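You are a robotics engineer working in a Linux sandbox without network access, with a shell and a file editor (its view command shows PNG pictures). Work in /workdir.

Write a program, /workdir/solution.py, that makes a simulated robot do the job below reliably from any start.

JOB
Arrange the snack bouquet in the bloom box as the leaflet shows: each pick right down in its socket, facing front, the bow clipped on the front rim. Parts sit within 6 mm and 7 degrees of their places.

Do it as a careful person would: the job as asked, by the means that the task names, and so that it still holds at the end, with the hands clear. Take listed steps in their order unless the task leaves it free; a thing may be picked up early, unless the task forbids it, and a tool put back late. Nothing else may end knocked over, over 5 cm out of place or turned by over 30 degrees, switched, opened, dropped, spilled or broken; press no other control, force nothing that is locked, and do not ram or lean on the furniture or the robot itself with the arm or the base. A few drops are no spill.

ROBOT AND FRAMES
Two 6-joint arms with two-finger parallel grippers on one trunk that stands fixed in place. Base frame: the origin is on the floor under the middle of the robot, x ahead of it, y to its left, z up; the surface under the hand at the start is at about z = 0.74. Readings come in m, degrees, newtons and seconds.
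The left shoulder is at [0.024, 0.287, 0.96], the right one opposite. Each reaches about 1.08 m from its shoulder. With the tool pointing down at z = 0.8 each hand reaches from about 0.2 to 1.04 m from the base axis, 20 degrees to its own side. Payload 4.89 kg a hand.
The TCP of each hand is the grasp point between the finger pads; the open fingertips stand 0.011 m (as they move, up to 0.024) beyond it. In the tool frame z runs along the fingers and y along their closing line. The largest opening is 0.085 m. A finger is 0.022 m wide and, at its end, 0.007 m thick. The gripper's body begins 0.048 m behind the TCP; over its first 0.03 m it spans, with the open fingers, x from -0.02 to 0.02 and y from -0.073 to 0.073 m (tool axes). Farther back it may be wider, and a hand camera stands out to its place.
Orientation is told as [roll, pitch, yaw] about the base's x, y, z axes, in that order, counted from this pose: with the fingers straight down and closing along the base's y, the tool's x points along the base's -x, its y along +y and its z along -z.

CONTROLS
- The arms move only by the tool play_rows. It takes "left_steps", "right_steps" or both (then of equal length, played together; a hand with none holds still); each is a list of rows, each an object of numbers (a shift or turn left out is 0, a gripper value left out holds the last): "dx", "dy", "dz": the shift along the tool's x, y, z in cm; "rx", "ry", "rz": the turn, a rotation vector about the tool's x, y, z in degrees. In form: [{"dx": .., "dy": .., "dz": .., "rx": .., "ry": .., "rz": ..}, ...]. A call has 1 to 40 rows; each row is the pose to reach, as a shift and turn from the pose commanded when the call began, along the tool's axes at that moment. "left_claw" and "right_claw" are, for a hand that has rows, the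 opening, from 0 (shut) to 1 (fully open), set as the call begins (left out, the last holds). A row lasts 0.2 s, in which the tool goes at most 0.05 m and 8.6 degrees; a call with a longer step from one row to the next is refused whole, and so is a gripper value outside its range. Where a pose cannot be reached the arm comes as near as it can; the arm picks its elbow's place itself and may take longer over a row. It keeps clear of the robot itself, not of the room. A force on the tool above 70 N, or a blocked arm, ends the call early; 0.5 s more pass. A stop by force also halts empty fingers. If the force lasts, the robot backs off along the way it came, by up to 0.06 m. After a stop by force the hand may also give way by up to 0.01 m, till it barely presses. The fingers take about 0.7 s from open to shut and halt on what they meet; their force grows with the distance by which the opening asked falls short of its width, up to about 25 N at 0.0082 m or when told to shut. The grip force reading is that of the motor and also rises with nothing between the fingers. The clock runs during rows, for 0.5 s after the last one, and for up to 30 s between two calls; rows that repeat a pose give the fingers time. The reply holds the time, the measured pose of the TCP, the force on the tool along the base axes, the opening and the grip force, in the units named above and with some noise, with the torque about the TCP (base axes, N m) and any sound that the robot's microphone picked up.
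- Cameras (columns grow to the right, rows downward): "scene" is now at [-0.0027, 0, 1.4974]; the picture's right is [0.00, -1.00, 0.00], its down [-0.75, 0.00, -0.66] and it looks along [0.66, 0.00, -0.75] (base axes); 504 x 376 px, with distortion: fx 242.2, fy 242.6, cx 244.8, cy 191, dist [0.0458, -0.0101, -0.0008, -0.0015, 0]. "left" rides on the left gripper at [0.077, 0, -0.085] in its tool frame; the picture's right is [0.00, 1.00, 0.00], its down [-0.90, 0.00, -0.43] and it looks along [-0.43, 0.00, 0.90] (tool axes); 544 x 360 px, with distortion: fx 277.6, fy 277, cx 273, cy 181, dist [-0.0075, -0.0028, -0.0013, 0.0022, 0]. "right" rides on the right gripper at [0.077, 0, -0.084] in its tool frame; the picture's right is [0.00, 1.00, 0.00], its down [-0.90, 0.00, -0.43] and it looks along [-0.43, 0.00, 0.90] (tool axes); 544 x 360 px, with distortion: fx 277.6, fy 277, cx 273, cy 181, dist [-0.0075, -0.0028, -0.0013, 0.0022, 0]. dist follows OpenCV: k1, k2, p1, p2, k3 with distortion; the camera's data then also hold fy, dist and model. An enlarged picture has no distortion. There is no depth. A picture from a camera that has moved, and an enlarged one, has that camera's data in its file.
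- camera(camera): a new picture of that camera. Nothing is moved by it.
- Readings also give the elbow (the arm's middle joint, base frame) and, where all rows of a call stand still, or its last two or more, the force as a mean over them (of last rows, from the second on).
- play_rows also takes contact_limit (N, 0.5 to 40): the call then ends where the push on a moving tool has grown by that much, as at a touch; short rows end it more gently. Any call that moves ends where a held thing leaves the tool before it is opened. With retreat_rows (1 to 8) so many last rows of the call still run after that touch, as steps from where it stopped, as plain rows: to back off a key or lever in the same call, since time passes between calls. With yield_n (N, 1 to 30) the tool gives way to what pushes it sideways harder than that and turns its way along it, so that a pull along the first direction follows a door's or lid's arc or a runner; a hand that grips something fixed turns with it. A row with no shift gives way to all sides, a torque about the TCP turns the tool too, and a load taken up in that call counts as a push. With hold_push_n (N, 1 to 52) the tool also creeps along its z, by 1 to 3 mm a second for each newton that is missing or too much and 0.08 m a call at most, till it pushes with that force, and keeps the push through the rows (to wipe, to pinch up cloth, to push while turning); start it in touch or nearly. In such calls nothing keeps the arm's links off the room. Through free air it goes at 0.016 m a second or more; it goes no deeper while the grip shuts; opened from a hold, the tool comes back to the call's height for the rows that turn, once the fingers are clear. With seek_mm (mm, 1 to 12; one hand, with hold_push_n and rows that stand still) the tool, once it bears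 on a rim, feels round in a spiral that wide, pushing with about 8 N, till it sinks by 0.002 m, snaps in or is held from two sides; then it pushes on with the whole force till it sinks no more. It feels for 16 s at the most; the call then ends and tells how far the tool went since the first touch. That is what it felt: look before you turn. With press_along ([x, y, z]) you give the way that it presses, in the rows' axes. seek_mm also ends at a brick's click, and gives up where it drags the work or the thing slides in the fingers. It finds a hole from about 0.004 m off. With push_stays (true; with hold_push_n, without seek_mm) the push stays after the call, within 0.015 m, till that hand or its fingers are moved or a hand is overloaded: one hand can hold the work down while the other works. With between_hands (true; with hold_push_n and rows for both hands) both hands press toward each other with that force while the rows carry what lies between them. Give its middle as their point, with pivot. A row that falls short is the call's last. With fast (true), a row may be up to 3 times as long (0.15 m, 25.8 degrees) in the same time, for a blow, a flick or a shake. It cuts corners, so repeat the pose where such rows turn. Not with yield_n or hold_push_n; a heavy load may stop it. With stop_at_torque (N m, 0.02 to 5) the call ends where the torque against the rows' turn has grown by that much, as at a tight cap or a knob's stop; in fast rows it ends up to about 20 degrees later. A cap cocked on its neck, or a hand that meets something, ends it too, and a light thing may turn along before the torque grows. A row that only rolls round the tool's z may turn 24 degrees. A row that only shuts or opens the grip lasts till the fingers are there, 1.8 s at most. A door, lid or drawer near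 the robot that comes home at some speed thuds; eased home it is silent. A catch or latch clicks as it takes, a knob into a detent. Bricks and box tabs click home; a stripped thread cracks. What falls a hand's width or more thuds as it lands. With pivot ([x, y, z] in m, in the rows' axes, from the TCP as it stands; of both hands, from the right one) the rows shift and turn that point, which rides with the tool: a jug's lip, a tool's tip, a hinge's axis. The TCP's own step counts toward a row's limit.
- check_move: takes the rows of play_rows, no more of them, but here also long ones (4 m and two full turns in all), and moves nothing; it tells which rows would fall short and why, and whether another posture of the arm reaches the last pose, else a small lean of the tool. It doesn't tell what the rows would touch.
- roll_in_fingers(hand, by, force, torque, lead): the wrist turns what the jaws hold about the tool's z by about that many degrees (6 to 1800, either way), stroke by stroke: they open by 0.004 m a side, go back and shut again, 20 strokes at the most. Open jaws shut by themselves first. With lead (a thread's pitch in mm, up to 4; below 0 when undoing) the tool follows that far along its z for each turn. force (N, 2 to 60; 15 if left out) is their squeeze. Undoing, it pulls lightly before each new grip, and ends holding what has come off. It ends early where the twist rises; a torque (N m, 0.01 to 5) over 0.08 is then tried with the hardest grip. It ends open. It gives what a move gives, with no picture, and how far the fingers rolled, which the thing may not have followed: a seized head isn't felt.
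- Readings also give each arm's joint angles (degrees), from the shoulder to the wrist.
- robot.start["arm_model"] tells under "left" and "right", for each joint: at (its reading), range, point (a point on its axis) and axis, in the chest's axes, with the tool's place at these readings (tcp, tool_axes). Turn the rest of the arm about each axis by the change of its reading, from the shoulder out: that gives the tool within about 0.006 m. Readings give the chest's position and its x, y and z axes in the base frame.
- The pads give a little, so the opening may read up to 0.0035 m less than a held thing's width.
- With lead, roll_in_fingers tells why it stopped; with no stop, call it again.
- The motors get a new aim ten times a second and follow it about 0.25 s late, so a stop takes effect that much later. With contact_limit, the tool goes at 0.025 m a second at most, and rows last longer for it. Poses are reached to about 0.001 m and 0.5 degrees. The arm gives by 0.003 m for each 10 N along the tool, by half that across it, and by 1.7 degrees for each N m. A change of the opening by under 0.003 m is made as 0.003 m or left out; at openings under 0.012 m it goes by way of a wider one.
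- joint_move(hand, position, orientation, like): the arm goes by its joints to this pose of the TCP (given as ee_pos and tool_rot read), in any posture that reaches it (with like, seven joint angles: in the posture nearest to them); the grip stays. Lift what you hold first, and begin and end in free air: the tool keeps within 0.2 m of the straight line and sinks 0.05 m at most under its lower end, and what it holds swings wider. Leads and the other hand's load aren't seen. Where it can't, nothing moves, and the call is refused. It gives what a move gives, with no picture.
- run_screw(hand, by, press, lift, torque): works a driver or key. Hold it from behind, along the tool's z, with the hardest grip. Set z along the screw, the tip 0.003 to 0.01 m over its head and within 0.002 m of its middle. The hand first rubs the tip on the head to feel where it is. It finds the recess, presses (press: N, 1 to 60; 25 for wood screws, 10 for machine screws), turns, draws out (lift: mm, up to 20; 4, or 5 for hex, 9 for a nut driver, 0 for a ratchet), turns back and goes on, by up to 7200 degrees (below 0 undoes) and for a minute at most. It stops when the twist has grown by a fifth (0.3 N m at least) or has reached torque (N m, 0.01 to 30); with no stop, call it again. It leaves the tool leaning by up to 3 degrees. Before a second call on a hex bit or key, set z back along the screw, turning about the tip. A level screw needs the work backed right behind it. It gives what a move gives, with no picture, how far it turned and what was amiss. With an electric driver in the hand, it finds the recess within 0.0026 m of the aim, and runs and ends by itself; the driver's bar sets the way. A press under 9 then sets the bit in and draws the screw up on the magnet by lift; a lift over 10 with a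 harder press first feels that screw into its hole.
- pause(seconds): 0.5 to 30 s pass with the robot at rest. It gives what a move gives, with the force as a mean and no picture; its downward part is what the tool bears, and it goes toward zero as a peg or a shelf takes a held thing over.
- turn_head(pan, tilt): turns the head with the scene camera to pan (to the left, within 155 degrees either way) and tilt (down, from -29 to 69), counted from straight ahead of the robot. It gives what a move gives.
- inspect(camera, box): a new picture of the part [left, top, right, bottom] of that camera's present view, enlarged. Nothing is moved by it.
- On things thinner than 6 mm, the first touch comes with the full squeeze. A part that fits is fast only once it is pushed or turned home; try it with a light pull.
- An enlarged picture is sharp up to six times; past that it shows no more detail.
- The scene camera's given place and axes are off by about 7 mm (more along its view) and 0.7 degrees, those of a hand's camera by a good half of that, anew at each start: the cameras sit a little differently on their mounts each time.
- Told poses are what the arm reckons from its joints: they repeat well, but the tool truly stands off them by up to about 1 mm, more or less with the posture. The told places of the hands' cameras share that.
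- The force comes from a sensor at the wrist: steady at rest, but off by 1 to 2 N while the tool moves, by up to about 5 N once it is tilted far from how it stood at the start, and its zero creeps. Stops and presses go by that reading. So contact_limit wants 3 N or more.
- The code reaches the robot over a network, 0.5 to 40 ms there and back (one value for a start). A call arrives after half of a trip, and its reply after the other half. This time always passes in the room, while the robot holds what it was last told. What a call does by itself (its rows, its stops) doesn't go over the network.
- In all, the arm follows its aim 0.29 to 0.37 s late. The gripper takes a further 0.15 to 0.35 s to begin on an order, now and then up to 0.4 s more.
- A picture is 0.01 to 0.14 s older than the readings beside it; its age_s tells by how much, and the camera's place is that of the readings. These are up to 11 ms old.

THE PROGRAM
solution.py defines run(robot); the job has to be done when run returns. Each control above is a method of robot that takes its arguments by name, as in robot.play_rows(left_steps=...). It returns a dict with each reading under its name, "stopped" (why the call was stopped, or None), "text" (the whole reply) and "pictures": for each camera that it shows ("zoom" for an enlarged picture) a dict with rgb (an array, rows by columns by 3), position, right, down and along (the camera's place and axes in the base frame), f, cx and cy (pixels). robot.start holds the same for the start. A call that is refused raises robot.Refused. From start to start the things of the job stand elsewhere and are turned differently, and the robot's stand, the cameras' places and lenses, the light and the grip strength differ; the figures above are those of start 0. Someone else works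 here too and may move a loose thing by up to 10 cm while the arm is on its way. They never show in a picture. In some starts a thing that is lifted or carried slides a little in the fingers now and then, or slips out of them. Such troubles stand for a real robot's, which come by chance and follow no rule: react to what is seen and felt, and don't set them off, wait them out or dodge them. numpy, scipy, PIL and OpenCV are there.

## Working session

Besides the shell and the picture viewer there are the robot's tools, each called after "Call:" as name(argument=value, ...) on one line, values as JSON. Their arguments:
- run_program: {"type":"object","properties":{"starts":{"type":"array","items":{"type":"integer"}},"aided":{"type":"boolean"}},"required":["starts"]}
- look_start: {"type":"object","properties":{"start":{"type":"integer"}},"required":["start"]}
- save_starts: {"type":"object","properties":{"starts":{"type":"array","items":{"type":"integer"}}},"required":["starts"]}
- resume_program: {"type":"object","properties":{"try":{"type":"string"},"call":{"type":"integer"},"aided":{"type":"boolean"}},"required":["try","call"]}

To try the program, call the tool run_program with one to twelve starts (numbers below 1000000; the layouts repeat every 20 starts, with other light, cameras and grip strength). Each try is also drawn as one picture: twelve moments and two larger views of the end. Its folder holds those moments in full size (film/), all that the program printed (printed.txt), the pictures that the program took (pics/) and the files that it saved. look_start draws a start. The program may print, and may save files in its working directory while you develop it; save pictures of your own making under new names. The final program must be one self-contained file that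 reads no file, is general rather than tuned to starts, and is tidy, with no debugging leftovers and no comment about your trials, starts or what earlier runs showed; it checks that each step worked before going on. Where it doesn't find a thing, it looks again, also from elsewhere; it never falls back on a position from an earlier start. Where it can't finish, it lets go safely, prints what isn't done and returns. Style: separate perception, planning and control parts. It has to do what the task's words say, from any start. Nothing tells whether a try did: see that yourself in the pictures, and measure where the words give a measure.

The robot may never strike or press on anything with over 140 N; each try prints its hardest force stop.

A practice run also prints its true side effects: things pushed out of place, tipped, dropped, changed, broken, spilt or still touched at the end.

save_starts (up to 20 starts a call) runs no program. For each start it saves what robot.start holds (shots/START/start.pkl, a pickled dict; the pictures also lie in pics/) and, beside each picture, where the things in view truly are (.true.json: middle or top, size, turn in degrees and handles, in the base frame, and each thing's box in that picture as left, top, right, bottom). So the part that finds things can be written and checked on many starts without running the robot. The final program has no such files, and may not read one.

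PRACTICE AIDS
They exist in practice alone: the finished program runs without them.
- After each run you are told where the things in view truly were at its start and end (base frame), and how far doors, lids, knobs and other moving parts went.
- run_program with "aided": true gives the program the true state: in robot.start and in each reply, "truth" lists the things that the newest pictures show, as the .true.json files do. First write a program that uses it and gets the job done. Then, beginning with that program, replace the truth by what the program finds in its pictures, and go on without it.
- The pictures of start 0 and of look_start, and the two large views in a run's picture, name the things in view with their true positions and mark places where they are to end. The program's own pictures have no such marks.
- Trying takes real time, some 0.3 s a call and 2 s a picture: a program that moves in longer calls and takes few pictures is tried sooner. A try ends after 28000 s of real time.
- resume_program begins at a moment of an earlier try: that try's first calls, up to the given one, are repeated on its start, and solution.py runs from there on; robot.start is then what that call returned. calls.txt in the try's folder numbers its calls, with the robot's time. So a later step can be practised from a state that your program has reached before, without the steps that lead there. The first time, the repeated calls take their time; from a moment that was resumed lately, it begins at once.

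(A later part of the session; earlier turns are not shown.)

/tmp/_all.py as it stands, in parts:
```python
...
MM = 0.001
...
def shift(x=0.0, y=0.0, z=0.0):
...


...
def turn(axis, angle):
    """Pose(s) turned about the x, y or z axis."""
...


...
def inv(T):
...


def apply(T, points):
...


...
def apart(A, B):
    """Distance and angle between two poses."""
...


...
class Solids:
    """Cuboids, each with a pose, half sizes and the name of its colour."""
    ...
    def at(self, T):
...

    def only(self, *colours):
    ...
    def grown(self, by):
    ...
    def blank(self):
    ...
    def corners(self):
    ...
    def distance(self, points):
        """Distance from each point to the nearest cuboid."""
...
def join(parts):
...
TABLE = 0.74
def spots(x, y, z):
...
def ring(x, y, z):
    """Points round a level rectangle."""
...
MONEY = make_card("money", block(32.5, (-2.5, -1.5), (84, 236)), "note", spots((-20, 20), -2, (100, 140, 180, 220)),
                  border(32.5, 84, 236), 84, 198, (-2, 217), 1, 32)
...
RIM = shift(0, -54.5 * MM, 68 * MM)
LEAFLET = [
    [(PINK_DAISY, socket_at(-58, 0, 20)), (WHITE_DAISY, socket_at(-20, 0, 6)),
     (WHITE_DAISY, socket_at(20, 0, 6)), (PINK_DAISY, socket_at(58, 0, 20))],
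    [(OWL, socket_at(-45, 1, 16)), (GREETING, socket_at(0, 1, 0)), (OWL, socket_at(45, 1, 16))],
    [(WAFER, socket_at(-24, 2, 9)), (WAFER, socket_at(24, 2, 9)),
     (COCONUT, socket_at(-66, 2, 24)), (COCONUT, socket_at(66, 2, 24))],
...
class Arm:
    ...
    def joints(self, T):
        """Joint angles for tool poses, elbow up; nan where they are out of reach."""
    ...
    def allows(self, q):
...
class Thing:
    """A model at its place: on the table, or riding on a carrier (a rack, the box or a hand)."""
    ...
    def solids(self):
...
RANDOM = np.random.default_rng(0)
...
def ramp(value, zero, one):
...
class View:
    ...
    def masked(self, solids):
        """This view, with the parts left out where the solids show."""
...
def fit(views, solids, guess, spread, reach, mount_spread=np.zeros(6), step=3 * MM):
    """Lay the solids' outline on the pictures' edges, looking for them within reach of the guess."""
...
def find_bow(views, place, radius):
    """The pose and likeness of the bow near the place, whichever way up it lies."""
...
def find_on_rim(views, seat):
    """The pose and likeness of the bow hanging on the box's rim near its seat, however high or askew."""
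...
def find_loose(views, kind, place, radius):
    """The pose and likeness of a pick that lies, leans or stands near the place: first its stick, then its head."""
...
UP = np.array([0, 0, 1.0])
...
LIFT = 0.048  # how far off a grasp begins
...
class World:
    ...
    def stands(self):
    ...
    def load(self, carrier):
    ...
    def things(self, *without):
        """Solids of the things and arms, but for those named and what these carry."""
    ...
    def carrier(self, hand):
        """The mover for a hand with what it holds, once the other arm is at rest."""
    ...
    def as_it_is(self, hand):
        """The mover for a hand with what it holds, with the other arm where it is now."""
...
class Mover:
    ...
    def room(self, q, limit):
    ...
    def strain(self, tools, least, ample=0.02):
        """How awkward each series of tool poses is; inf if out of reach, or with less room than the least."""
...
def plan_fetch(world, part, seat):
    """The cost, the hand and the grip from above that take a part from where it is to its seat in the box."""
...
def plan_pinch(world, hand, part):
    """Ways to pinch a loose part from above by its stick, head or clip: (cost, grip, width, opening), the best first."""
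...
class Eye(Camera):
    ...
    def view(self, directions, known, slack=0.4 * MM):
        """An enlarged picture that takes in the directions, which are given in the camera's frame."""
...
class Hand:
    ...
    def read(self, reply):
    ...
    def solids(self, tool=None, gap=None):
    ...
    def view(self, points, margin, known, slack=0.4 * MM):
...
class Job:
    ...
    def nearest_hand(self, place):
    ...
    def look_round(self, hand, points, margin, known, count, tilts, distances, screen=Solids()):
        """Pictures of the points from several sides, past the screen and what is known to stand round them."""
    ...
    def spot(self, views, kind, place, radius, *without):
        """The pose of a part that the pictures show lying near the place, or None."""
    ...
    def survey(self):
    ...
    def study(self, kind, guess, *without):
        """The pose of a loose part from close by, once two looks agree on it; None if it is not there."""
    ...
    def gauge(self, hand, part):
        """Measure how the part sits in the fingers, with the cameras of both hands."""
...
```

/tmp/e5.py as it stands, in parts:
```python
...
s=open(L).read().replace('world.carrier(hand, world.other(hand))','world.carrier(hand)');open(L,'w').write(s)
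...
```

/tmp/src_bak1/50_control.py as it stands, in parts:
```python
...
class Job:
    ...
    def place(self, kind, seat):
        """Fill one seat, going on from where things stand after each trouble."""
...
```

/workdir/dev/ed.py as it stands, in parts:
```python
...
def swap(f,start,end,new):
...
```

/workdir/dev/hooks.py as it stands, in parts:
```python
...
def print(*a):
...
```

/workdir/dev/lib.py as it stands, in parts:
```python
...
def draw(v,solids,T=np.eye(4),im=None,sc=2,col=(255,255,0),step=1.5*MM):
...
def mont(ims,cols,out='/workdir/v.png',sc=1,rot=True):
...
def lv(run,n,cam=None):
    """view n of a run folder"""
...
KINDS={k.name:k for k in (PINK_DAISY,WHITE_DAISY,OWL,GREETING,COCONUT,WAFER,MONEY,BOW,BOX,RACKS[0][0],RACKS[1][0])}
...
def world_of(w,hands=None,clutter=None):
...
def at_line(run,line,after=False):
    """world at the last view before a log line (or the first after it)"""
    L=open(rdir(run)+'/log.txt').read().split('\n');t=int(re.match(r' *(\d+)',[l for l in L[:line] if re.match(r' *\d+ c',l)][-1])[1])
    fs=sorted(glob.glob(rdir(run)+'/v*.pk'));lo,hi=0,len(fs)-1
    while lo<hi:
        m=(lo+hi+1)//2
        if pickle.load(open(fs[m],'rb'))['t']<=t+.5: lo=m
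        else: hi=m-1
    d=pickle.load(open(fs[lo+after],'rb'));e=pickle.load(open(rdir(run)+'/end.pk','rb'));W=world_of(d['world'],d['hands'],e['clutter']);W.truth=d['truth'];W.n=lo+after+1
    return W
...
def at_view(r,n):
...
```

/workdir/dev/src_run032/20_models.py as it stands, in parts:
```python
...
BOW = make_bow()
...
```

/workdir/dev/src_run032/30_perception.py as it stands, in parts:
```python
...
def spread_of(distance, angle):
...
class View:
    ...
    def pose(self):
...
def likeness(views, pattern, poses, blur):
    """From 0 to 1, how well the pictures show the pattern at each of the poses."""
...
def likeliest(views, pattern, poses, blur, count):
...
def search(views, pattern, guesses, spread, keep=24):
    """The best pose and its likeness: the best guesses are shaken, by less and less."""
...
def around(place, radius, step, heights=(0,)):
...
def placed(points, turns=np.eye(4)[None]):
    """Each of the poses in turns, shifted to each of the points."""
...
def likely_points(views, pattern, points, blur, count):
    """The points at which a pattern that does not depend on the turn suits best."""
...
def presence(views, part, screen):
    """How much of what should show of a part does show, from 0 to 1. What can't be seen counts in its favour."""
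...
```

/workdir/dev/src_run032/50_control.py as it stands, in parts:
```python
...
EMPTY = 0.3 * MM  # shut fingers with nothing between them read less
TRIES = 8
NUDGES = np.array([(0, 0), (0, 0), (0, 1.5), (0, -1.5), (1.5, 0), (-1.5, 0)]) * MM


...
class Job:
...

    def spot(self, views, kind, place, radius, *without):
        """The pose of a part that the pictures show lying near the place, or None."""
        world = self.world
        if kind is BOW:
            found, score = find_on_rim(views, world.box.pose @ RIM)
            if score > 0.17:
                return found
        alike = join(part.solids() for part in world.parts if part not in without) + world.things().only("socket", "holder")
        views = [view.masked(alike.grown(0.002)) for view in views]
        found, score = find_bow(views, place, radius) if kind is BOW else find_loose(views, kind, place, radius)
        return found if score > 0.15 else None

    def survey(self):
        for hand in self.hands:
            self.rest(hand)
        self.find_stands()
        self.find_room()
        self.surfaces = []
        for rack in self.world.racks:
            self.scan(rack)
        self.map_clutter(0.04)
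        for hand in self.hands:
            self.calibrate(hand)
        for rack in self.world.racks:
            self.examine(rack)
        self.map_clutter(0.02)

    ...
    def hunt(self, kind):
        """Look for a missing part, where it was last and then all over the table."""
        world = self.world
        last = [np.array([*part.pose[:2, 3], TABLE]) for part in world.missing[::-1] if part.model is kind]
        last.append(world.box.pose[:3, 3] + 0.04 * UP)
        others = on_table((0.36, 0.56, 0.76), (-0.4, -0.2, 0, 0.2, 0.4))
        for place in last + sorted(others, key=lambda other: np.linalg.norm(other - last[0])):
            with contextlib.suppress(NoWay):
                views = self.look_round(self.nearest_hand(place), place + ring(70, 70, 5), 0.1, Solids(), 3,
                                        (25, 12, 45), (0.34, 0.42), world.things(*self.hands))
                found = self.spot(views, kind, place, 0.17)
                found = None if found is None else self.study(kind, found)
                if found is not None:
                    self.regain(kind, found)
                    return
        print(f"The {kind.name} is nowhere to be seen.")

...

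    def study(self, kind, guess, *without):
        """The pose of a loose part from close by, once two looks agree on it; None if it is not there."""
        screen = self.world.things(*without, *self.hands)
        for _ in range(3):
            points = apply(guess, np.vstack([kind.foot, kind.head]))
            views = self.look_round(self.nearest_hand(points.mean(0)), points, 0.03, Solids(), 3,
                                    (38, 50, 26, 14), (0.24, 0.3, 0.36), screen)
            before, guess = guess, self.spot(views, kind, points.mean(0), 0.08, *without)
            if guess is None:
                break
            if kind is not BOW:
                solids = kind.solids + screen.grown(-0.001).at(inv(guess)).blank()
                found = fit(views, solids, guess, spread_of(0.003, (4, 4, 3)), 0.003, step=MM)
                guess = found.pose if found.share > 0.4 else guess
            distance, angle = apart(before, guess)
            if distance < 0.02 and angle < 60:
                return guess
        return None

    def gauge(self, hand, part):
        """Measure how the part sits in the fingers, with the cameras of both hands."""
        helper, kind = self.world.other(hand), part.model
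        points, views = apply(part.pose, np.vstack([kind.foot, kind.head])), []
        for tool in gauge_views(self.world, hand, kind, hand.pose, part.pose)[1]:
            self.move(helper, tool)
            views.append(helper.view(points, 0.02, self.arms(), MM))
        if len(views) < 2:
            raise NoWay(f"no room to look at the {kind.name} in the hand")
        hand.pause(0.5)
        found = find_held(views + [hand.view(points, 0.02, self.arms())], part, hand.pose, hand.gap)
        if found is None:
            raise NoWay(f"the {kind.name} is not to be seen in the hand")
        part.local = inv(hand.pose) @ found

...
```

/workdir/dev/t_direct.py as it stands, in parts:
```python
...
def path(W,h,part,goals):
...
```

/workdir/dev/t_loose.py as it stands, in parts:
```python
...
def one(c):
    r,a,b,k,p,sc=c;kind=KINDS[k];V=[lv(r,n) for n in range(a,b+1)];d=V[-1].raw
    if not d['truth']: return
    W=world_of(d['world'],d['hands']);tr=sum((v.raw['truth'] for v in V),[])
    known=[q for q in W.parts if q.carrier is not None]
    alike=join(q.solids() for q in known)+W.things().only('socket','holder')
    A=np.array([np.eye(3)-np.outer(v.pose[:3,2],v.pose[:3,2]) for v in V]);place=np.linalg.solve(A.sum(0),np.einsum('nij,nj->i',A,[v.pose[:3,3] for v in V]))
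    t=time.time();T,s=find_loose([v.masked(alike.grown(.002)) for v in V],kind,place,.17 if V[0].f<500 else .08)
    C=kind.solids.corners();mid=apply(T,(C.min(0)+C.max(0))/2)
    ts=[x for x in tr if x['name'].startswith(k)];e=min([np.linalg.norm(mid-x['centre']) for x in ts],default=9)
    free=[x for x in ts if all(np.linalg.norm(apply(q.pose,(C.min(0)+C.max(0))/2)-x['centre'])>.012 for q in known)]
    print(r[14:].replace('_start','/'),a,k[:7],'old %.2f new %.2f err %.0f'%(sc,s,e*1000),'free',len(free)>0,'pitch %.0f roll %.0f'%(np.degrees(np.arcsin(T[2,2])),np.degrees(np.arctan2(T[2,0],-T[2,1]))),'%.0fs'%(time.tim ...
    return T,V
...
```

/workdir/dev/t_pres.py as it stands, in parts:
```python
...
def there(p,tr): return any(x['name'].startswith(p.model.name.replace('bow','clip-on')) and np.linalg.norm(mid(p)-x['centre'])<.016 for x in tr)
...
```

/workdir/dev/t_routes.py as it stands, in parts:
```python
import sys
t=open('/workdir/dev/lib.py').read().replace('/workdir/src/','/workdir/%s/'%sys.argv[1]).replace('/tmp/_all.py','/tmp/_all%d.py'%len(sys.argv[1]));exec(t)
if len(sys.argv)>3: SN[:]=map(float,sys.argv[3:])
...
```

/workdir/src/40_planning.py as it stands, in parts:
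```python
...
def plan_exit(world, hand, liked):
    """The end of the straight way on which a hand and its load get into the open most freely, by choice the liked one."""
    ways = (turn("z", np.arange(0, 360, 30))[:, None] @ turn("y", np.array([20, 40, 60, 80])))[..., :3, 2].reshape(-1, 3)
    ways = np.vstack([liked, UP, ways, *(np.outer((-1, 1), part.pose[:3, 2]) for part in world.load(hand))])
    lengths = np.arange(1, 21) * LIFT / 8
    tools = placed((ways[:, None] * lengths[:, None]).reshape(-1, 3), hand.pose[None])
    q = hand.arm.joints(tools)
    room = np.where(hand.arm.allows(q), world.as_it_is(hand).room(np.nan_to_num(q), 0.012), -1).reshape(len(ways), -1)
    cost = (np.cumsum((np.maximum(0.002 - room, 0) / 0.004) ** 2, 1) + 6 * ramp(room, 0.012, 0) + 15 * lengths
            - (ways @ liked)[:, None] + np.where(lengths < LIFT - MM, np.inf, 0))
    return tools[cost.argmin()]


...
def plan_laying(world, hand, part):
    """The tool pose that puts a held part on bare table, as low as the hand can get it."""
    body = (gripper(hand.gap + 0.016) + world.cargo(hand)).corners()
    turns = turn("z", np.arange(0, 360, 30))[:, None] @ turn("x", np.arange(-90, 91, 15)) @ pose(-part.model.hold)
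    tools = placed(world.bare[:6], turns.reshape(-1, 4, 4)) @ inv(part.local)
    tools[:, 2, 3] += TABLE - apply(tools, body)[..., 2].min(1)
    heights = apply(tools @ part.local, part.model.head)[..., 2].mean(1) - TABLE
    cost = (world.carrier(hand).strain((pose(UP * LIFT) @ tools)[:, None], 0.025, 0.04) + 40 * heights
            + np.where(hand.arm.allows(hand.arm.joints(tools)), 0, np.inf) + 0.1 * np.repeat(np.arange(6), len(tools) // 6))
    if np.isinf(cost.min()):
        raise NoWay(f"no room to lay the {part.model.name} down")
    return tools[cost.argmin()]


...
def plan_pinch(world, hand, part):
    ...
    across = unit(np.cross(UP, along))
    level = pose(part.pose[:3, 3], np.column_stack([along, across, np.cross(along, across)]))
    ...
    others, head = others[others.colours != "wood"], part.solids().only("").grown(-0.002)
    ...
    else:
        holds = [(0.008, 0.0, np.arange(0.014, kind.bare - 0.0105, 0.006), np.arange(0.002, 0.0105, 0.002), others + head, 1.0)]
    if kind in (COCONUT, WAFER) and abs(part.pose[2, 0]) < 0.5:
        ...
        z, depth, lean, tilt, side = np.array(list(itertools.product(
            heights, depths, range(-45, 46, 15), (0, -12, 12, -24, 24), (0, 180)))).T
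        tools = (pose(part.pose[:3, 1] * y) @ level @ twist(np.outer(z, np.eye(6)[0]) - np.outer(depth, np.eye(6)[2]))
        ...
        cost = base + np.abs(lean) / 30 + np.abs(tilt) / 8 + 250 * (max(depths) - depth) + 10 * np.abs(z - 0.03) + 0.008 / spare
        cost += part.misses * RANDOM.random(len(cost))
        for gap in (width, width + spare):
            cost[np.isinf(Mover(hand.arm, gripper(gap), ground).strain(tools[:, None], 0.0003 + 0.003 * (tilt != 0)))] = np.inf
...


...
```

View /workdir/v.png

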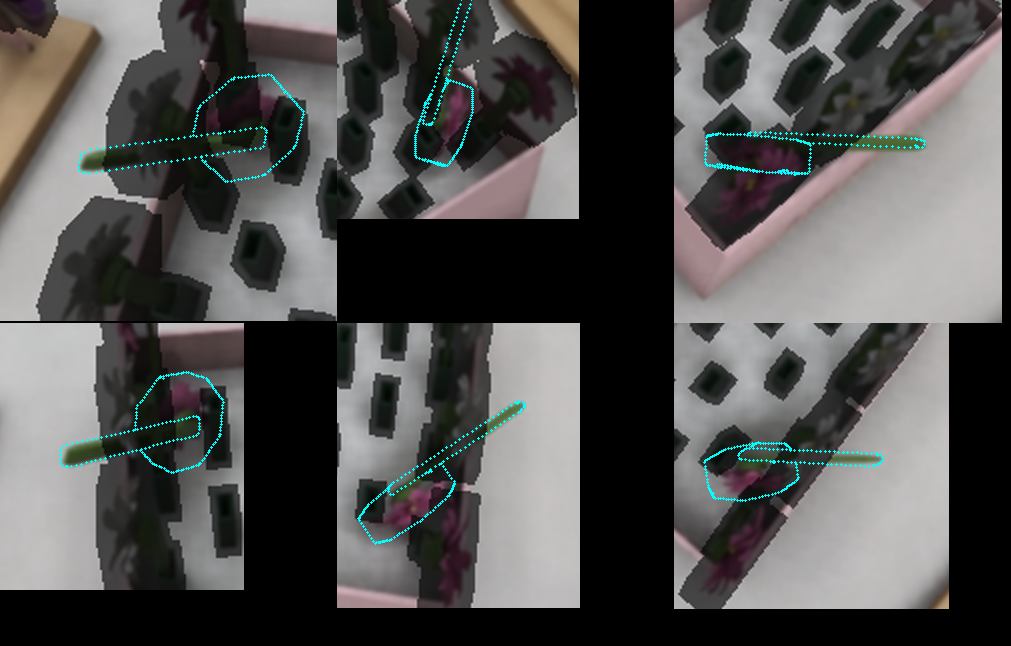

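```bash
cd /workdir && grep -n 'def likely_points' -A12 src/30_perception.py | cut -d- -f2-; cat > /tmp/a.py <<'E'
exec(open('/workdir/dev/lib.py').read())
def find_among(views, kind, place, radius, known):
    thin = [(kind.colour, True, spots(0, 0, 0)), (kind.colour, False, ring(10, 10, 0)[::2])]
    P=around(place, radius, 0.003, np.arange(0.002, 0.15, 0.005))
    points = likely_points(views, thin, P, 0.002, 6000)
    points=points[known.distance(points)>.005][:1200]
    turns = turn("z", np.arange(0, 360, 8))[:, None] @ turn("x", np.arange(0, 166, 15)) @ shift(z=-0.6 * kind.bare)
    sticks = placed(points, turns.reshape(-1, 4, 4))
    sticks = sticks[apply(sticks, [(0, 0, 0), (0, 0, kind.hold[2])])[..., 2].min(1) > TABLE - 0.008]
    sticks = likeliest(views, [(kind.colour, True, kind.foot[2:-1])], sticks, 0.002, 30000)
    sticks = likeliest(views, kind.pattern[:3], sticks, 0.002, 3000)
    guesses = (sticks[:, None] @ turn("z", np.arange(0, 360, 45))).reshape(-1, 4, 4)
    return search(views, kind.pattern, guesses, spread_of(0.003, (4, 3, 10)), keep=48)
n=0
for r in sorted(glob.glob('/workdir/runs/032*')+glob.glob('/workdir/runs/029*')+glob.glob('/workdir/runs/03[01]*'))[::-1]:
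  if not glob.glob(r+'/log.txt'):continue
  for l in open(r+'/log.txt'):
    m=re.search(r'find_loose v(\d+)-(\d+) (.*) -> \(<\[(.*?)\] (\S+)> ([\d.]+)',l)
    if not m or float(m[6])>.15: continue
    kind=KINDS[m[3]];V=[lv(r,n) for n in range(int(m[1]),int(m[2])+1)];d=V[-1].raw;W=world_of(d['world'],d['hands'])
    A=np.array([np.eye(3)-np.outer(v.pose[:3,2],v.pose[:3,2]) for v in V]);place=np.linalg.solve(A.sum(0),np.einsum('nij,nj->i',A,[v.pose[:3,3] for v in V]))
    if min(np.linalg.norm(place[:2]-s.pose[:2,3]) for s in W.stands())>.09: continue
    known=[q for q in W.parts if q.carrier is not None];alike=join(q.solids() for q in known)+W.things().only('socket','holder')
    t=time.time();T,s=find_among(V,kind,place,.14,alike)
    C=kind.solids.corners();c=(C.min(0)+C.max(0))/2;tr=sum((v.raw['truth'] or [] for v in V),[])
    free=[x for x in tr if x['name'].startswith(m[3]) and all(np.linalg.norm(apply(q.pose,c)-x['centre'])>.012 for q in known)]
    e=min([np.linalg.norm(apply(T,c)-x['centre']) for x in free],default=.999)
    print(r[14:].replace('_start','/'),m[1],m[3][:7],'old',m[6],'new %.2f err %.0f'%(s,e*1000),'clear foot %.0f head %.0f'%(np.median(alike.distance(apply(T,kind.foot)))*1000,np.median(alike.distance(apply(T,kind.head)))*1000),flush=True)
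E
timeout 570 python3 /tmp/a.py
```

```text
273:def likely_points(views, pattern, points, blur, count):
    """The points at which a pattern that does not depend on the turn suits best."""
    return likeliest(views, pattern, placed(points), blur, count)[:, :3, 3]


def find_stand(views, model, load, places, headings=range(0, 360, 6)):
    """The pose and likeness of the box or a rack, with the given load, near one of the places."""
    plain_to_see = {BOW: "clip", WAFER: "yellow"}
    pattern = model.pattern + [(plain_to_see[part.model], True, apply(part.local, part.model.head)) for part in load
                               if part.model in plain_to_see][:2]
    name, _, points = model.pattern[0]
    patch = apply(turn("z", np.arange(0, 360, 30)), spots((45, 70), 0, points[:, 2].mean() / MM)).reshape(-1, 3)
    guesses = placed(likely_points(views, [(name, True, patch)], places, 0.015, 1500), turn("z", headings))
032/97 55 pink da old 0.051 new 0.06 err 33 clear foot 7 head 16
032/97 61 pink da old 0.002 new 0.01 err 211 clear foot 4 head 2
032/97 64 pink da old 0.061 new 0.10 err 13 clear foot 13 head 7
032/97 103 pink da old 0.049 new 0.06 err 21 clear foot 6 head 9
032/97 109 pink da old 0.006 new 0.01 err 211 clear foot 2 head 3
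032/97 112 pink da old 0.066 new 0.09 err 12 clear foot 12 head 7
032/97 155 pink da old 0.031 new 0.06 err 26 clear foot 6 head 11
032/97 164 pink da old 0.063 new 0.09 err 15 clear foot 14 head 6
032/97 292 pink da old 0.006 new 0.02 err 42 clear foot 7 head 34
032/97 298 pink da old 0.000 new 0.00 err 220 clear foot 29 head 5
032/97 301 pink da old 0.005 new 0.02 err 17 clear foot 13 head 7
032/97 340 pink da old 0.006 new 0.01 err 41 clear foot 7 head 34
032/97 346 pink da old 0.000 new 0.00 err 193 clear foot 30 head 5
032/97 349 pink da old 0.006 new 0.02 err 15 clear foot 12 head 8
032/95 35 pink da old 0.032 new 0.06 err 62 clear foot 122 head 119
032/95 38 pink da old 0.010 new 0.00 err 122 clear foot 88 head 94
032/95 220 money old 0.138 new 0.12 err 2 clear foot 9 head 69
032/94 48 white d old 0.002 new 0.11 err 289 clear foot 16 head 12
032/93 157 wafer old 0.130 new 0.12 err 1 clear foot 68 head 51
032/93 160 wafer old 0.047 new 0.04 err 33 clear foot 68 head 55
032/93 187 wafer old 0.149 new 0.15 err 46 clear foot 28 head 45
032/93 196 wafer old 0.009 new 0.08 err 459 clear foot 0 head 0
032/93 253 wafer old 0.134 new 0.15 err 107 clear foot 10 head 58
032/93 256 wafer old 0.116 new 0.07 err 162 clear foot 8 head 4
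032/93 280 wafer old 0.072 new 0.09 err 46 clear foot 49 head 25
032/89 280 coconut old 0.003 new 0.05 err 626 clear foot 2 head 8
032/89 295 coconut old 0.049 new 0.05 err 57 clear foot 172 head 208
031/79 128 coconut old 0.136 new 0.08 err 181 clear foot 46 head 49
029/78 155 wafer old 0.034 new 0.06 err 997 clear foot 28 head 9
029/78 158 wafer old 0.001 new 0.05 err 936 clear foot 33 head 12
029/78 161 wafer old 0.009 new 0.02 err 973 clear foot 31 head 5
029/78 164 wafer old 0.001 new 0.08 err 938 clear foot 33 head 12
029/78 223 wafer old 0.004 new 0.17 err 1018 clear foot 26 head 9
029/78 226 wafer old 0.001 new 0.05 err 938 clear foot 35 head 9
029/78 229 wafer old 0.007 new 0.02 err 967 clear foot 70 head 13
029/78 232 wafer old 0.001 new 0.08 err 934 clear foot 32 head 12
029/78 278 wafer old 0.003 new 0.17 err 1021 clear foot 28 head 8
029/78 281 wafer old 0.001 new 0.07 err 942 clear foot 35 head 9
029/78 284 wafer old 0.007 new 0.02 err 956 clear foot 62 head 12
029/78 287 wafer old 0.001 new 0.08 err 935 clear foot 32 head 11
029/74 47 white d old 0.021 new 0.10 err 287 clear foot 17 head 14
```

```bash
cd /workdir && cat > /tmp/a.py <<'E'
exec(open('/workdir/dev/lib.py').read())
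for r,k,ns in [('032_start97','pink daisy',(52,55)),('032_start97','pink daisy',(55,64)),('032_start97','pink daisy',(52,64)),('032_start97','pink daisy',(103,112)),('032_start97','pink daisy',(292,301)),('032_start93','wafer',(157,160)),('032_start93','wafer',(253,256)),('029_start78','wafer',(155,161)),('029_start78','wafer',(223,229))]:
    kind=KINDS[k];V=[lv(r,n+i) for n in ns for i in range(3)];v,W=at_view(r,ns[-1]+2)
    known=[q for q in W.parts if q.carrier is not None];alike=join(q.solids() for q in known)+W.things().only('socket','holder')
    C=kind.solids.corners();c=(C.min(0)+C.max(0))/2;tr=sum((v.raw['truth'] or [] for v in V),[])
    free=[x for x in tr if x['name'].startswith(k) and all(np.linalg.norm(apply(q.pose,c)-x['centre'])>.012 for q in known)]
    place=np.array([*free[0]['centre'][:2],.74]) if free and free[0]['centre'][2]>.7 else W.box.pose[:3,3]
    T,s=find_loose([v.masked(alike.grown(.002)) for v in V],kind,place,.08)
    f=fit(V,kind.solids+W.things(*W.hands).grown(-.001).at(inv(T)).blank(),T,spread_of(.003,(4,4,3)),.003,step=MM)
    print(r,ns,'%.3f'%s,'err',[round(1000*min([np.linalg.norm(apply(X,c)-x['centre']) for x in free],default=.999)) for X in (T,f.pose)],'tip',T[:3,3],T[:3,2],'share %.2f %d'%(f.share,f.visible))
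    if s>.02 and f.share>.5:
        p=Thing(kind,f.pose);W.parts.append(p)
        for h in W.hands:h.pose=h.home
        seat=[s for st in LEAFLET for kk,s in st if kk is kind][-1];print('   fetch',plan_fetch(W,p,seat)[0],'pinch',[[round(w[0],1) for w in plan_pinch(W,h,p)[:1]] for h in W.hands])
E
timeout 570 python3 /tmp/a.py
```

```text
032_start97 (52, 55) 0.034 err [2, 1] tip [ 0.71 -0.03  0.84] [-0.53  0.66 -0.53] share 0.86 357
   fetch inf pinch [[], []]
032_start97 (55, 64) 0.042 err [1, 1] tip [ 0.71 -0.03  0.84] [-0.53  0.65 -0.55] share 0.87 374
   fetch inf pinch [[], []]
032_start97 (52, 64) 0.035 err [2, 1] tip [ 0.71 -0.03  0.84] [-0.53  0.64 -0.57] share 0.90 294
   fetch inf pinch [[], []]
032_start97 (103, 112) 0.043 err [2, 1] tip [ 0.71 -0.03  0.84] [-0.52  0.64 -0.57] share 0.89 368
   fetch inf pinch [[], [np.float64(15.1)]]
032_start97 (292, 301) 0.003 err [5, 12] tip [ 0.71 -0.02  0.84] [-0.58  0.4  -0.71] share 0.67 306
032_start93 (157, 160) 0.090 err [2, 8] tip [ 0.59 -0.21  0.74] [ 0.96 -0.22  0.2 ] share 0.78 449
   fetch inf pinch [[], []]
032_start93 (253, 256) 0.078 err [9, 6] tip [ 0.6  -0.21  0.75] [ 0.97 -0.23  0.09] share 0.84 303
   fetch inf pinch [[], [np.float64(5.0)]]
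029_start78 (155, 161) 0.013 err [916, 915] tip [ 0.57 -0.03  0.82] [-0.18  0.95 -0.25] share 0.40 147
029_start78 (223, 229) 0.013 err [913, 912] tip [ 0.57 -0.02  0.82] [-0.18  0.93 -0.31] share 0.50 151
```

```bash
cd /workdir && sed -n 74,104p src/20_models.py; grep -n 'def fit' -A42 src/30_perception.py | cut -d- -f2-; cat > dev/t_audit.py <<'E'
exec(open('/workdir/dev/lib.py').read())
import collections
R=collections.defaultdict(list)
for r in sorted(sum((glob.glob('/workdir/runs/%s*'%a) for a in sys.argv[1:]),[])):
    L=open(r+'/log.txt').read()
    for m in re.finditer(r' fit v(\d+)-(\d+) .*\n.* presence v\1-\2',L):
        V=[lv(r,n) for n in range(int(m[1]),int(m[2])+1)];v,W=at_view(r,int(m[2]));tr=sum((v.raw['truth'] or [] for v in V),[])
        for p in W.load(W.box):
            if not p.home or p.model is BOW: continue
            new=('presence v%s-%s %s'%(m[1],m[2],p.model.name)) in L
            kind=p.model;scr=W.things(p,*W.hands);pr=presence(V,p,scr)
            hs=np.arange(-6,19,2);poses=p.pose@placed(spots(0,0,hs));s=likeness(V,kind.signs+kind.pattern[4:],poses,.001)
            f=fit(V,kind.solids+scr.grown(-.001).at(inv(p.pose)).blank(),p.pose,spread_of((.001,.001,.005),(3,3,2)),.004,step=2*MM)
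            dz=(inv(p.pose)@f.pose)[2,3]*1000
            R[kind.name,new].append((pr,hs[s.argmax()],f.share,dz))
            if pr<.55 or hs[s.argmax()]>4: print(r[14:],m[1],kind.name,new,'%.2f'%pr,hs[s.argmax()],'ratio %.1f'%(s.max()/s[2:6].max()),'fit %.2f %.1f'%(f.share,dz))
for k,x in sorted(R.items()): print(k,len(x),np.min(x,0),np.median(x,0),np.max(x,0))
E
export OMP_NUM_THREADS=1; timeout 570 python3 dev/t_audit.py 031_start8[0-4] 032_start95 | tail -50
```

```text
def make_card(name, body, front, inside, outline, *figures):
    return make_pick(name, "stick", body, front, [((front, "plain"), True, inside), (("edge", "edge"), True, outline)], *figures)


def make_packet(name, half, low, high, colours, *figures):
    marks = [(colours, True, spots(np.array([-0.75, 0.75]) * half, -6, np.linspace(low + 6, high - 6, 7))),
             (("edge", "edge"), True, border(half - 1, low, high) - (0, 4 * MM, 0))]
    return make_pick(name, "stick", block(half, (-12.5, -1.5), (low, high)), colours[0], marks, low, *figures)


PINK_DAISY, WHITE_DAISY = make_daisy("pink daisy", "petal"), make_daisy("white daisy", "plain")
OWL = make_card("owl", block(17.5, (-2.5, -1.5), (50, 144)), "ink", spots((-5, 7), -2, (57, 64, 71, 79, 86, 98, 104, 110, 137)),
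                border(14.5, 50, 142), 50, 113, (-2, 133), 1, 24)
GREETING = make_card("greeting", disc(29.5, (-2.5, -1.5), 103, ""), "blue", spots((-16, 16), -2, (90, 103, 116)),
                     circle(28.5, -2, 103, 14), 73, 115, (-0.5, 117), 4, 22)
MONEY = make_card("money", block(32.5, (-2.5, -1.5), (84, 236)), "note", spots((-20, 20), -2, (100, 140, 180, 220)),
                  border(32.5, 84, 236), 84, 198, (-2, 217), 1, 32)
COCONUT = make_packet("coconut", 19, 57, 162, ("wrapper", "wrapper"), 128, (-5.5, 137), 14, 28)
WAFER = make_packet("wafer", 32, 68, 185, ("yellow", "yellow"), 148, (-7, 172), 11, 28)


def make_bow():
    """The bow's origin lies in its clip's slot, where the rim ends up."""
    loops = [(shift(z=-17 * MM) @ turn("y", side * angle), length)
             for angle, length in ((27, 18), (72, 28), (108, 26)) for side in (-1, 1)]
    solids = (block(9, (-3.5, -1.8), (-26, 0), "clip") + block(9, (1.8, 3.7), (-16, 0), "clip")
              + block(9, (-3.5, 3.7), (0, 2.2), "clip") + join(block(5, (-14, -5.3), (0, length)).at(T) for T, length in loops))
    ends, beyond = (np.vstack([apply(T, spots((-3, 3), -10, length + more)) for T, length in loops]) for more in (-2.5, 4))
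    pattern = [("clip", True, ends), ("clip", True, spots((-8, 8), 2.7, (-15, 1.2))), ("clip", True, spots((-8, 8), -2.6, (-25, 1.2))),
               ("clip", False, beyond[4:]), ("clip", False, np.vstack([spots((-7, 7), 8, 6), spots((-20, 20), -9, 3), spots(0, -9, -31)])),
224:def fit(views, solids, guess, spread, reach, mount_spread=np.zeros(6), step=3 * MM):
    """Lay the solids' outline on the pictures' edges, looking for them within reach of the guess."""
    edges = edge_points(solids, step)
    sigma = np.concatenate([spread, mount_spread, np.repeat([view.slack for view in views], 3)])
    state = np.zeros(len(sigma))
    for width in np.geomspace(reach, 0.6 * MM, 7):
        T, normal, gradient = guess @ twist(sigma[:6] * state[:6]), np.eye(len(sigma)), -state
        visible = count = 0
        for k, view in enumerate(views):
            own = slice(12 + 3 * k, 15 + 3 * k)
            camera = inv(T) @ view.pose @ twist(sigma[6:12] * state[6:12]) @ pose(sigma[own] * state[own])
            points, across, colours = outline(solids, edges, view.known.at(inv(T)), camera[:3, 3])
            local = apply(inv(camera), points)
            pixels = view.pixels(local)
            inside = ((pixels > 6) & (pixels < np.array(view.hue.shape[::-1]) - 7)).all(1)
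            if not inside.any():
                continue
            points, local, colours = points[inside], local[inside], colours[inside]
            window = np.clip(width * view.f / np.median(local[:, 2]), 1.5, 40)
            normals, offset = match_edges(view, local, across[inside] @ camera[:3, :3], colours, 1.5 * window)
            pull = np.column_stack([normals, -(normals * local[:, :2]).sum(1) / local[:, 2]]) * view.f / local[:, 2:]
            turned = pull @ camera[:3, :3].T
            J = np.zeros((len(points), len(sigma)))
            J[:, :12], J[:, own] = np.hstack([turned, np.cross(points, turned), -pull, -np.cross(local, pull)]), -pull
            J *= sigma
            weight = np.nan_to_num(1 / (1 + (offset / window) ** 2) ** 2) / max(1.0, window / 3) ** 2
            normal += J.T @ (weight[:, None] * J)
            gradient = gradient + J.T @ (weight * np.nan_to_num(offset))
            visible, count = visible + len(points), count + int((np.abs(offset) < window).sum())
        state = state + np.linalg.solve(normal, gradient)
    return Fit(guess @ twist(sigma[:6] * state[:6]), twist(sigma[6:12] * state[6:12]), count / max(visible, 1), visible)


def on_table(xs, ys, heights=(0,)):
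    return np.array(list(itertools.product(xs, ys, TABLE + np.asarray(heights))))


def around(place, radius, step, heights=(0,)):
    offsets = np.arange(-radius, radius + step / 2, step)
    return on_table(place[0] + offsets, place[1] + offsets, heights)


def placed(points, turns=np.eye(4)[None]):
031_start82 184 coconut False 0.47 18 ratio 1.1 fit 0.32 4.3
031_start82 211 pink daisy False 0.72 12 ratio 1.5 fit 1.00 2.1
031_start82 211 wafer False 0.64 10 ratio 1.3 fit 0.93 -0.1
031_start82 211 wafer False 0.73 18 ratio 1.3 fit 0.81 5.4
031_start83 104 pink daisy False 0.46 4 ratio 1.0 fit 0.00 -0.0
031_start83 147 pink daisy False 0.95 18 ratio 1.5 fit 1.00 1.4
031_start83 147 white daisy False 1.00 18 ratio 1.0 fit 1.00 2.1
031_start83 169 wafer False 0.62 8 ratio 1.0 fit 0.75 0.1
031_start83 169 coconut False 0.50 0 ratio 1.0 fit 0.46 -4.8
031_start83 169 money True 0.84 8 ratio 1.0 fit 0.93 2.6
031_start83 169 greeting False 0.67 6 ratio 1.0 fit 0.84 0.3
031_start83 194 white daisy False 0.52 -2 ratio 1.0 fit 1.00 0.1
031_start83 194 wafer False 0.70 18 ratio 1.1 fit 0.96 0.3
031_start83 194 wafer False 0.88 18 ratio 1.3 fit 0.80 0.2
031_start84 66 pink daisy True 0.80 6 ratio 1.3 fit 0.82 1.8
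031_start84 104 white daisy False 0.35 -4 ratio 1.1 fit 0.82 1.7
031_start84 132 white daisy False 0.47 4 ratio 1.0 fit 0.75 1.7
031_start84 132 wafer True 0.97 16 ratio 1.1 fit 0.67 -0.0
031_start84 132 pink daisy False 0.67 6 ratio 1.1 fit 0.86 3.3
031_start84 159 white daisy False 0.28 6 ratio 1.0 fit 0.90 2.1
031_start84 159 wafer False 0.84 18 ratio 1.3 fit 0.00 0.0
031_start84 159 coconut False 0.42 2 ratio 1.0 fit 0.11 -0.0
031_start84 159 pink daisy False 0.63 8 ratio 1.6 fit 0.76 1.9
031_start84 171 wafer False 0.71 16 ratio 1.2 fit 0.76 -0.1
031_start84 171 wafer False 0.72 16 ratio 1.2 fit 1.00 0.1
032_start95 157 white daisy False 0.29 4 ratio 1.0 fit 0.93 2.3
032_start95 320 owl False 1.00 18 ratio 1.4 fit 0.69 0.7
032_start95 320 white daisy False 1.00 18 ratio 1.4 fit 0.77 1.3
032_start95 320 money True 0.52 4 ratio 1.0 fit 0.32 -0.2
032_start95 342 wafer False 0.98 14 ratio 1.0 fit 0.54 -0.5
032_start95 342 wafer False 1.00 18 ratio 1.6 fit 0.56 5.0
032_start95 354 money False 0.71 16 ratio 1.1 fit 1.00 -0.2
032_start95 354 wafer False 0.65 8 ratio 1.1 fit 0.90 0.0
032_start95 354 pink daisy False 0.69 6 ratio 1.1 fit 0.83 0.6
032_start95 354 wafer False 0.55 10 ratio 1.3 fit 1.00 -0.1
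032_start95 354 money False 0.45 -6 ratio 1.2 fit 1.00 -0.1
('coconut', False) 26 [ 0.42 -6.    0.11 -4.85] [ 0.8  -2.    0.63 -0.01] [ 1.   18.    1.    4.34]
('coconut', True) 12 [ 0.74 -2.    0.75 -1.19] [ 0.83  0.    0.96 -0.77] [0.95 0.   1.   0.39]
('greeting', False) 19 [ 0.67 -6.    0.53 -3.52] [ 0.98 -2.    0.8   0.29] [ 1.   12.    0.9   1.38]
('greeting', True) 6 [ 0.88 -2.    0.85  0.3 ] [0.94 1.   0.92 1.06] [0.98 2.   0.97 1.31]
('money', False) 18 [ 0.45 -6.    0.   -1.45] [ 0.81  0.    0.92 -0.07] [ 1.   16.    1.    2.05]
('money', True) 20 [ 0.52 -6.    0.32 -1.1 ] [0.86 0.   0.86 2.28] [0.98 8.   0.97 5.66]
('owl', False) 38 [ 0.65 -6.    0.15 -0.41] [ 0.89 -2.    0.5   0.05] [ 1.   18.    0.87  4.1 ]
('owl', True) 12 [ 0.8  -4.    0.65  1.03] [ 0.88 -1.    0.9   3.5 ] [0.94 0.   0.94 4.68]
('pink daisy', False) 50 [ 0.46 -6.    0.   -0.03] [0.77 0.   0.8  1.78] [ 1.   18.    1.   11.38]
('pink daisy', True) 12 [ 0.78 -6.    0.71  1.36] [0.91 0.   0.81 3.62] [0.99 6.   0.86 9.39]
('wafer', False) 26 [ 0.52 -6.    0.   -1.2 ] [0.74 8.   0.76 0.06] [ 1.   18.    1.    5.42]
('wafer', True) 12 [ 0.74 -4.    0.67 -0.04] [0.91 2.   0.87 4.71] [ 0.97 16.    0.93  8.55]
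('white daisy', False) 50 [ 0.25 -6.    0.55  0.03] [0.79 0.   0.82 2.08] [ 1.   18.    1.   13.38]
('white daisy', True) 12 [ 0.77 -2.    0.66  2.  ] [0.86 0.   0.74 7.96] [0.95 2.   0.85 9.23]
```

```bash
cd /workdir && grep -h ' presence v' runs/028*/log.txt runs/031*/log.txt | awk '{split($4,a,"-"); if (a[2]-substr(a[1],2)==3) print $NF}' | sort -n | head -8 | tr '\n' ' '; python3 - <<'E'
exec(open('/workdir/dev/lib.py').read())
r='032_start95';I=[]
v,W=at_view(r,262);p=[p for p in W.parts if p.model is MONEY and not p.home][0]
for n in (259,260,261,262): I.append(draw(lv(r,n),MONEY.solids,p.pose,sc=1))
v,W=at_view(r,263);p=[p for p in W.parts if p.model is MONEY and not p.home][0];I.append(draw(v,MONEY.solids,p.pose,sc=1));print(p.pose)
mont(I,3,sc=.85)
E
```

```text
0.648 0.676 0.717 0.719 0.731 0.736 0.737 0.741 [[-0.55  0.12 -0.83  0.69]
 [-0.35 -0.93  0.1  -0.04]
 [-0.76  0.35  0.55  0.77]
 [ 0.    0.    0.    1.  ]]
```

View /workdir/v.png

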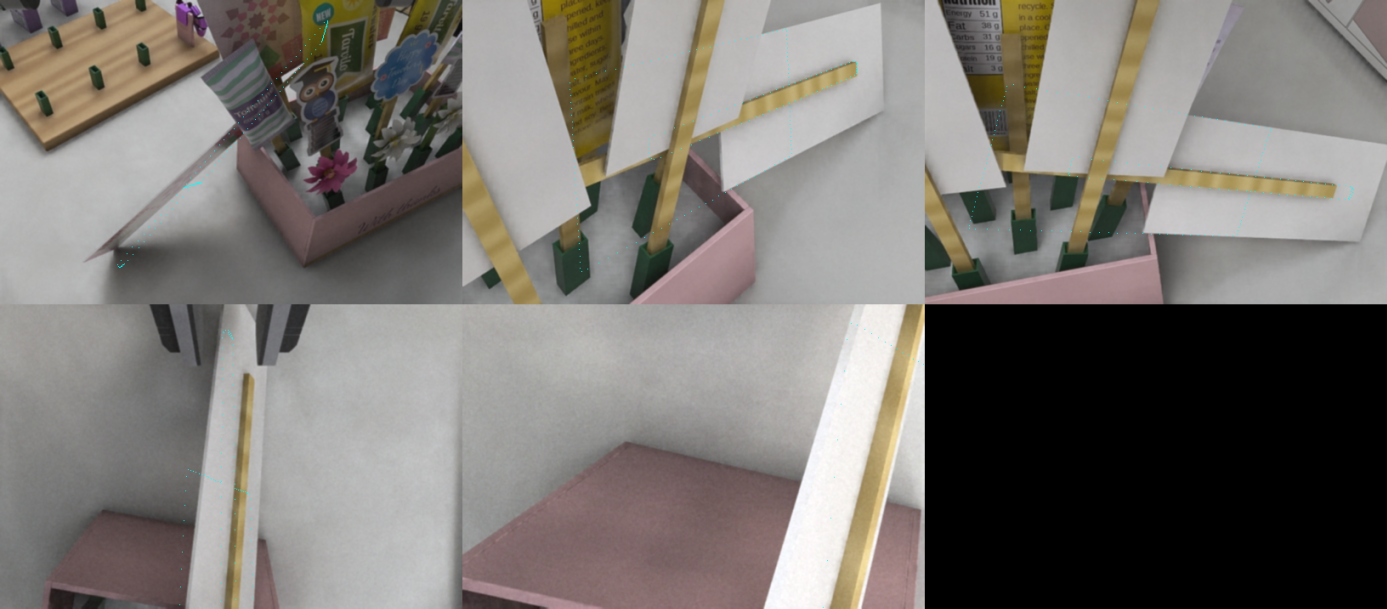

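```bash
cd /workdir && python3 - <<'E'
import sys;sys.path.insert(0,'/workdir/dev');from ed import *
sub(C,'''TRIES = 8
''','''TRIES = 8
FAINT, PLAIN = 0.025, 0.15  # the likeness of a loose part that is worth a closer look, and of one that leaves no doubt
''')
swap(C,'''    def spot(self''','''    def survey(''','''    def spot(self, views, kind, place, radius, *without):
        """The pose and likeness of what looks most like a loose part of the kind near the place."""
        world = self.world
        if kind is BOW:
            found, score = find_on_rim(views, world.box.pose @ RIM)
            if score > 0.17:
                return found, score
        alike = join(part.solids() for part in world.parts if part not in without) + world.things().only("socket", "holder")
        views = [view.masked(alike.grown(0.002)) for view in views]
        return find_bow(views, place, radius) if kind is BOW else find_loose(views, kind, place, radius)

''')
sub(C,'''                found = self.spot(views, kind, place, 0.17)
                found = None if found is None else self.study(kind, found)
''','''                found, score = self.spot(views, kind, place, 0.17)
                found = self.study(kind, found) if score > FAINT else None
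''')
swap(C,'''    def study(self''','''    def gauge(''','''    def study(self, kind, guess, *without):
        """The pose of a loose part from close by, once two looks agree on it; None if it is not there.

        A pick that is mostly hidden is looked at from more sides, and counts only if its edges fit well.
        """
        screen, sides = self.world.things(*without, *self.hands), 3
        for _ in range(4):
            points = apply(guess, np.vstack([kind.foot, kind.head]))
            views = self.look_round(self.nearest_hand(points.mean(0)), points, 0.03, Solids(), sides,
                                    (38, 50, 26, 14), (0.24, 0.3, 0.36), screen)
            found, score = self.spot(views, kind, points.mean(0), 0.08, *without)
            sure = score > PLAIN
            if kind is not BOW:
                solids = kind.solids + screen.grown(-0.001).at(inv(found)).blank()
                edges = fit(views, solids, found, spread_of(0.003, (4, 4, 3)), 0.003, step=MM)
                found = edges.pose if edges.share > 0.4 else found
                sure |= sides > 3 and score > FAINT and edges.share > 0.72 and edges.visible > 150
            distance, angle = apart(guess, found)
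            if sure and distance < 0.02 and angle < 60:
                return found
            if sure:
                guess = found
            elif sides == 3 and score > FAINT / 2:
                sides = 6
            else:
                break
        return None

''')
sub(L,'''    cost = (world.carrier(hand).strain((pose(UP * LIFT) @ tools)[:, None], 0.025, 0.04) + 40 * heights
            + np.where(hand.arm.allows(hand.arm.joints(tools)), 0, np.inf) + 0.1 * np.repeat(np.arange(6), len(tools) // 6))
''','''    cost = 40 * heights + 0.1 * np.repeat(np.arange(6), len(tools) // 6)
    for rise, least in ((LIFT, 0.025), (0.012, 0.011)):
        cost += world.carrier(hand).strain((pose(UP * rise) @ tools)[:, None], least, 1.6 * least)
''')
sub(L,'''world.as_it_is(hand).room(np.nan_to_num(q), 0.012), -1)''','''world.as_it_is(hand).room(np.nan_to_num(q), 0.025), -1)''')
sub(L,'''6 * ramp(room, 0.012, 0) + 15 * lengths''','''8 * ramp(room, 0.025, 0) + 15 * lengths''')
sub(L,'''np.arange(0.014, kind.bare - 0.0105, 0.006)''','''np.arange(0.008, kind.bare - 0.0105, 0.006)''')
sub(L,'''range(-45, 46, 15), (0, -12, 12, -24, 24)''','''range(-75, 76, 15), (0, -12, 12, -24, 24)''')
sub(L,'''        cost += part.misses * RANDOM.random(len(cost))
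        for gap in''','''        cost += part.misses * RANDOM.random(len(cost)) + 3 * (z < 0.01) + 2 * (np.abs(lean) > 45)
        for gap in''')
E
sed -i "s/^for r,k,ns in .*/for r,k,ns in [('032_start97','pink daisy',(52,55)),('032_start97','pink daisy',(103,112)),('032_start93','wafer',(157,160))]:/; s/\[\[round(w\[0\],1) for w in plan_pinch(W,h,p)\[:1\]\] for h in W.hands\])/[[round(w[0],1) for w in plan_pinch(W,h,p)[:1]] for h in W.hands]);t=time.time();x=plan_rescue(W,p,seat);print(x and x[1],time.time()-t)/" /tmp/a.py; python3 /tmp/a.py; cat dev/t_drops.py | head -30; cat dev/t_feas.py | head -30
```

```text
032_start97 (52, 55) 0.034 err [2, 1] tip [ 0.71 -0.03  0.84] [-0.53  0.66 -0.53] share 0.86 357
   fetch inf pinch [[np.float64(13.1)], [np.float64(7.6)]]
[[ 0.95 -0.18 -0.25 -0.  ]
 [ 0.17  0.98 -0.05 -0.  ]
 [ 0.26  0.    0.97 -0.01]
 [ 0.    0.    0.    1.  ]] 3.9956796169281006
032_start97 (103, 112) 0.042 err [2, 1] tip [ 0.71 -0.03  0.84] [-0.53  0.62 -0.58] share 0.88 364
   fetch inf pinch [[np.float64(16.7)], [np.float64(7.7)]]
[[ 0.96 -0.11 -0.26 -0.  ]
 [ 0.1   0.99 -0.03 -0.  ]
 [ 0.26 -0.    0.97 -0.01]
 [ 0.    0.    0.    1.  ]] 3.9396755695343018
032_start93 (157, 160) 0.090 err [2, 8] tip [ 0.59 -0.21  0.74] [ 0.96 -0.22  0.16] share 0.83 435
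   fetch inf pinch [[], []]
None 0.7394258975982666
exec(open('/workdir/dev/lib.py').read())
for r in sorted(glob.glob('/workdir/runs/'+sys.argv[1])):
    L=open(r+'/log.txt').read().split('\n');ctx='';g=0
    for i,l in enumerate(L):
        m=re.search(r' (set_in|hand_over|lay_down|take) (left|right) (.*)| (pinch) (.*) (left|right)',l)
        if m and 'EXC' not in l: ctx=m[1] or m[4];kind=(m[3] or m[5]).strip();g=0
        if 'gauge moved' in l: g=1
        if ' DROP ' in l or l.startswith('Trouble') and 'held thing' in l:
            W=at_line(r,i);B=W.box.pose;fr=re.search(r'<\[(.*)\]',l);o='%s %s %-9s %s%d %s'%(r[-11:].replace('_start','/'),'inj' if fr else 'NAT',kind[:9],ctx[:4],g,apply(inv(B),np.array(fr[1].split(),float)/1e3).__mul__(100).round() if fr else '')
            res=[];at=None
            for l2 in L[i+2:]:
                m=re.search(r'find_(loose|standing) v\S+ %s -> \(?<\[(.*)\] \S+ ?([\d.]*)'%kind if kind!='bow' else r'find_(bow) v\S+ -> \(<\[(.*)\] \S+ ([\d.]*)',l2)
                if m and at is None and (not m[3] or float(m[3])>.15): at=(apply(inv(B),np.array(m[2].split(),float)/1e3)*100).round()
                if l2.startswith('Trouble') and kind in l2: res.append(l2.split()[1]+l2.split()[2][:3]+l2.split()[4][:4])
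                m=re.search(r' (set_in|drag|take|pinch) (left |right )?%s'%kind,l2)
                if m and 'EXC' not in l2:
                    res.append(m[1][:4])
                    if m[1]=='set_in': break
            print(o,'->',at,' '.join(k for k,_ in itertools.groupby(res))[:60])
"""feasibility of all fetches in leaflet order on recorded layouts"""
exec(open('/workdir/dev/lib.py').read())
def fresh(r):
    e=pickle.load(open(r+'/end.pk','rb'));d=pickle.load(open(sorted(glob.glob(r+'/v*.pk'))[25],'rb'));W=world_of(d['world'],None,e['clutter'])
    W.parts=[Thing(k,p,R) for R,(_,pl) in zip(W.racks,RACKS) for k,p in pl];return W
def layouts():
    o={}
    for r in sorted(glob.glob('/workdir/runs/0*')):
        if glob.glob(r+'/end.pk') and len(glob.glob(r+'/v*.pk'))>26 and int(r[14:17]) not in (12,13,14,17,18,21,22,23): o[int(r.split('start')[1])%20]=r
    return dict(sorted(o.items()))
if __name__=='__main__':
  for s,r in layouts().items():
    try: W=fresh(r)
    except Exception as e: print(s,r,e);continue
    out=[];t=time.time()
    for step in LEAFLET:
        for kind,seat in (ordered(W,step) if 'ordered' in globals() else step):
            c,h,g,p=min(((*plan_fetch(W,p,seat),p) for p in W.waiting(kind)),key=lambda x:x[0]);out.append('%s%3.1f'%(h.side[0],c) if np.isfinite(c) else 'XXXX')
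            p.carrier,p.local,p.home=W.box,seat,True
    print('%2d'%s,' '.join(out),round(time.time()-t,1))
```

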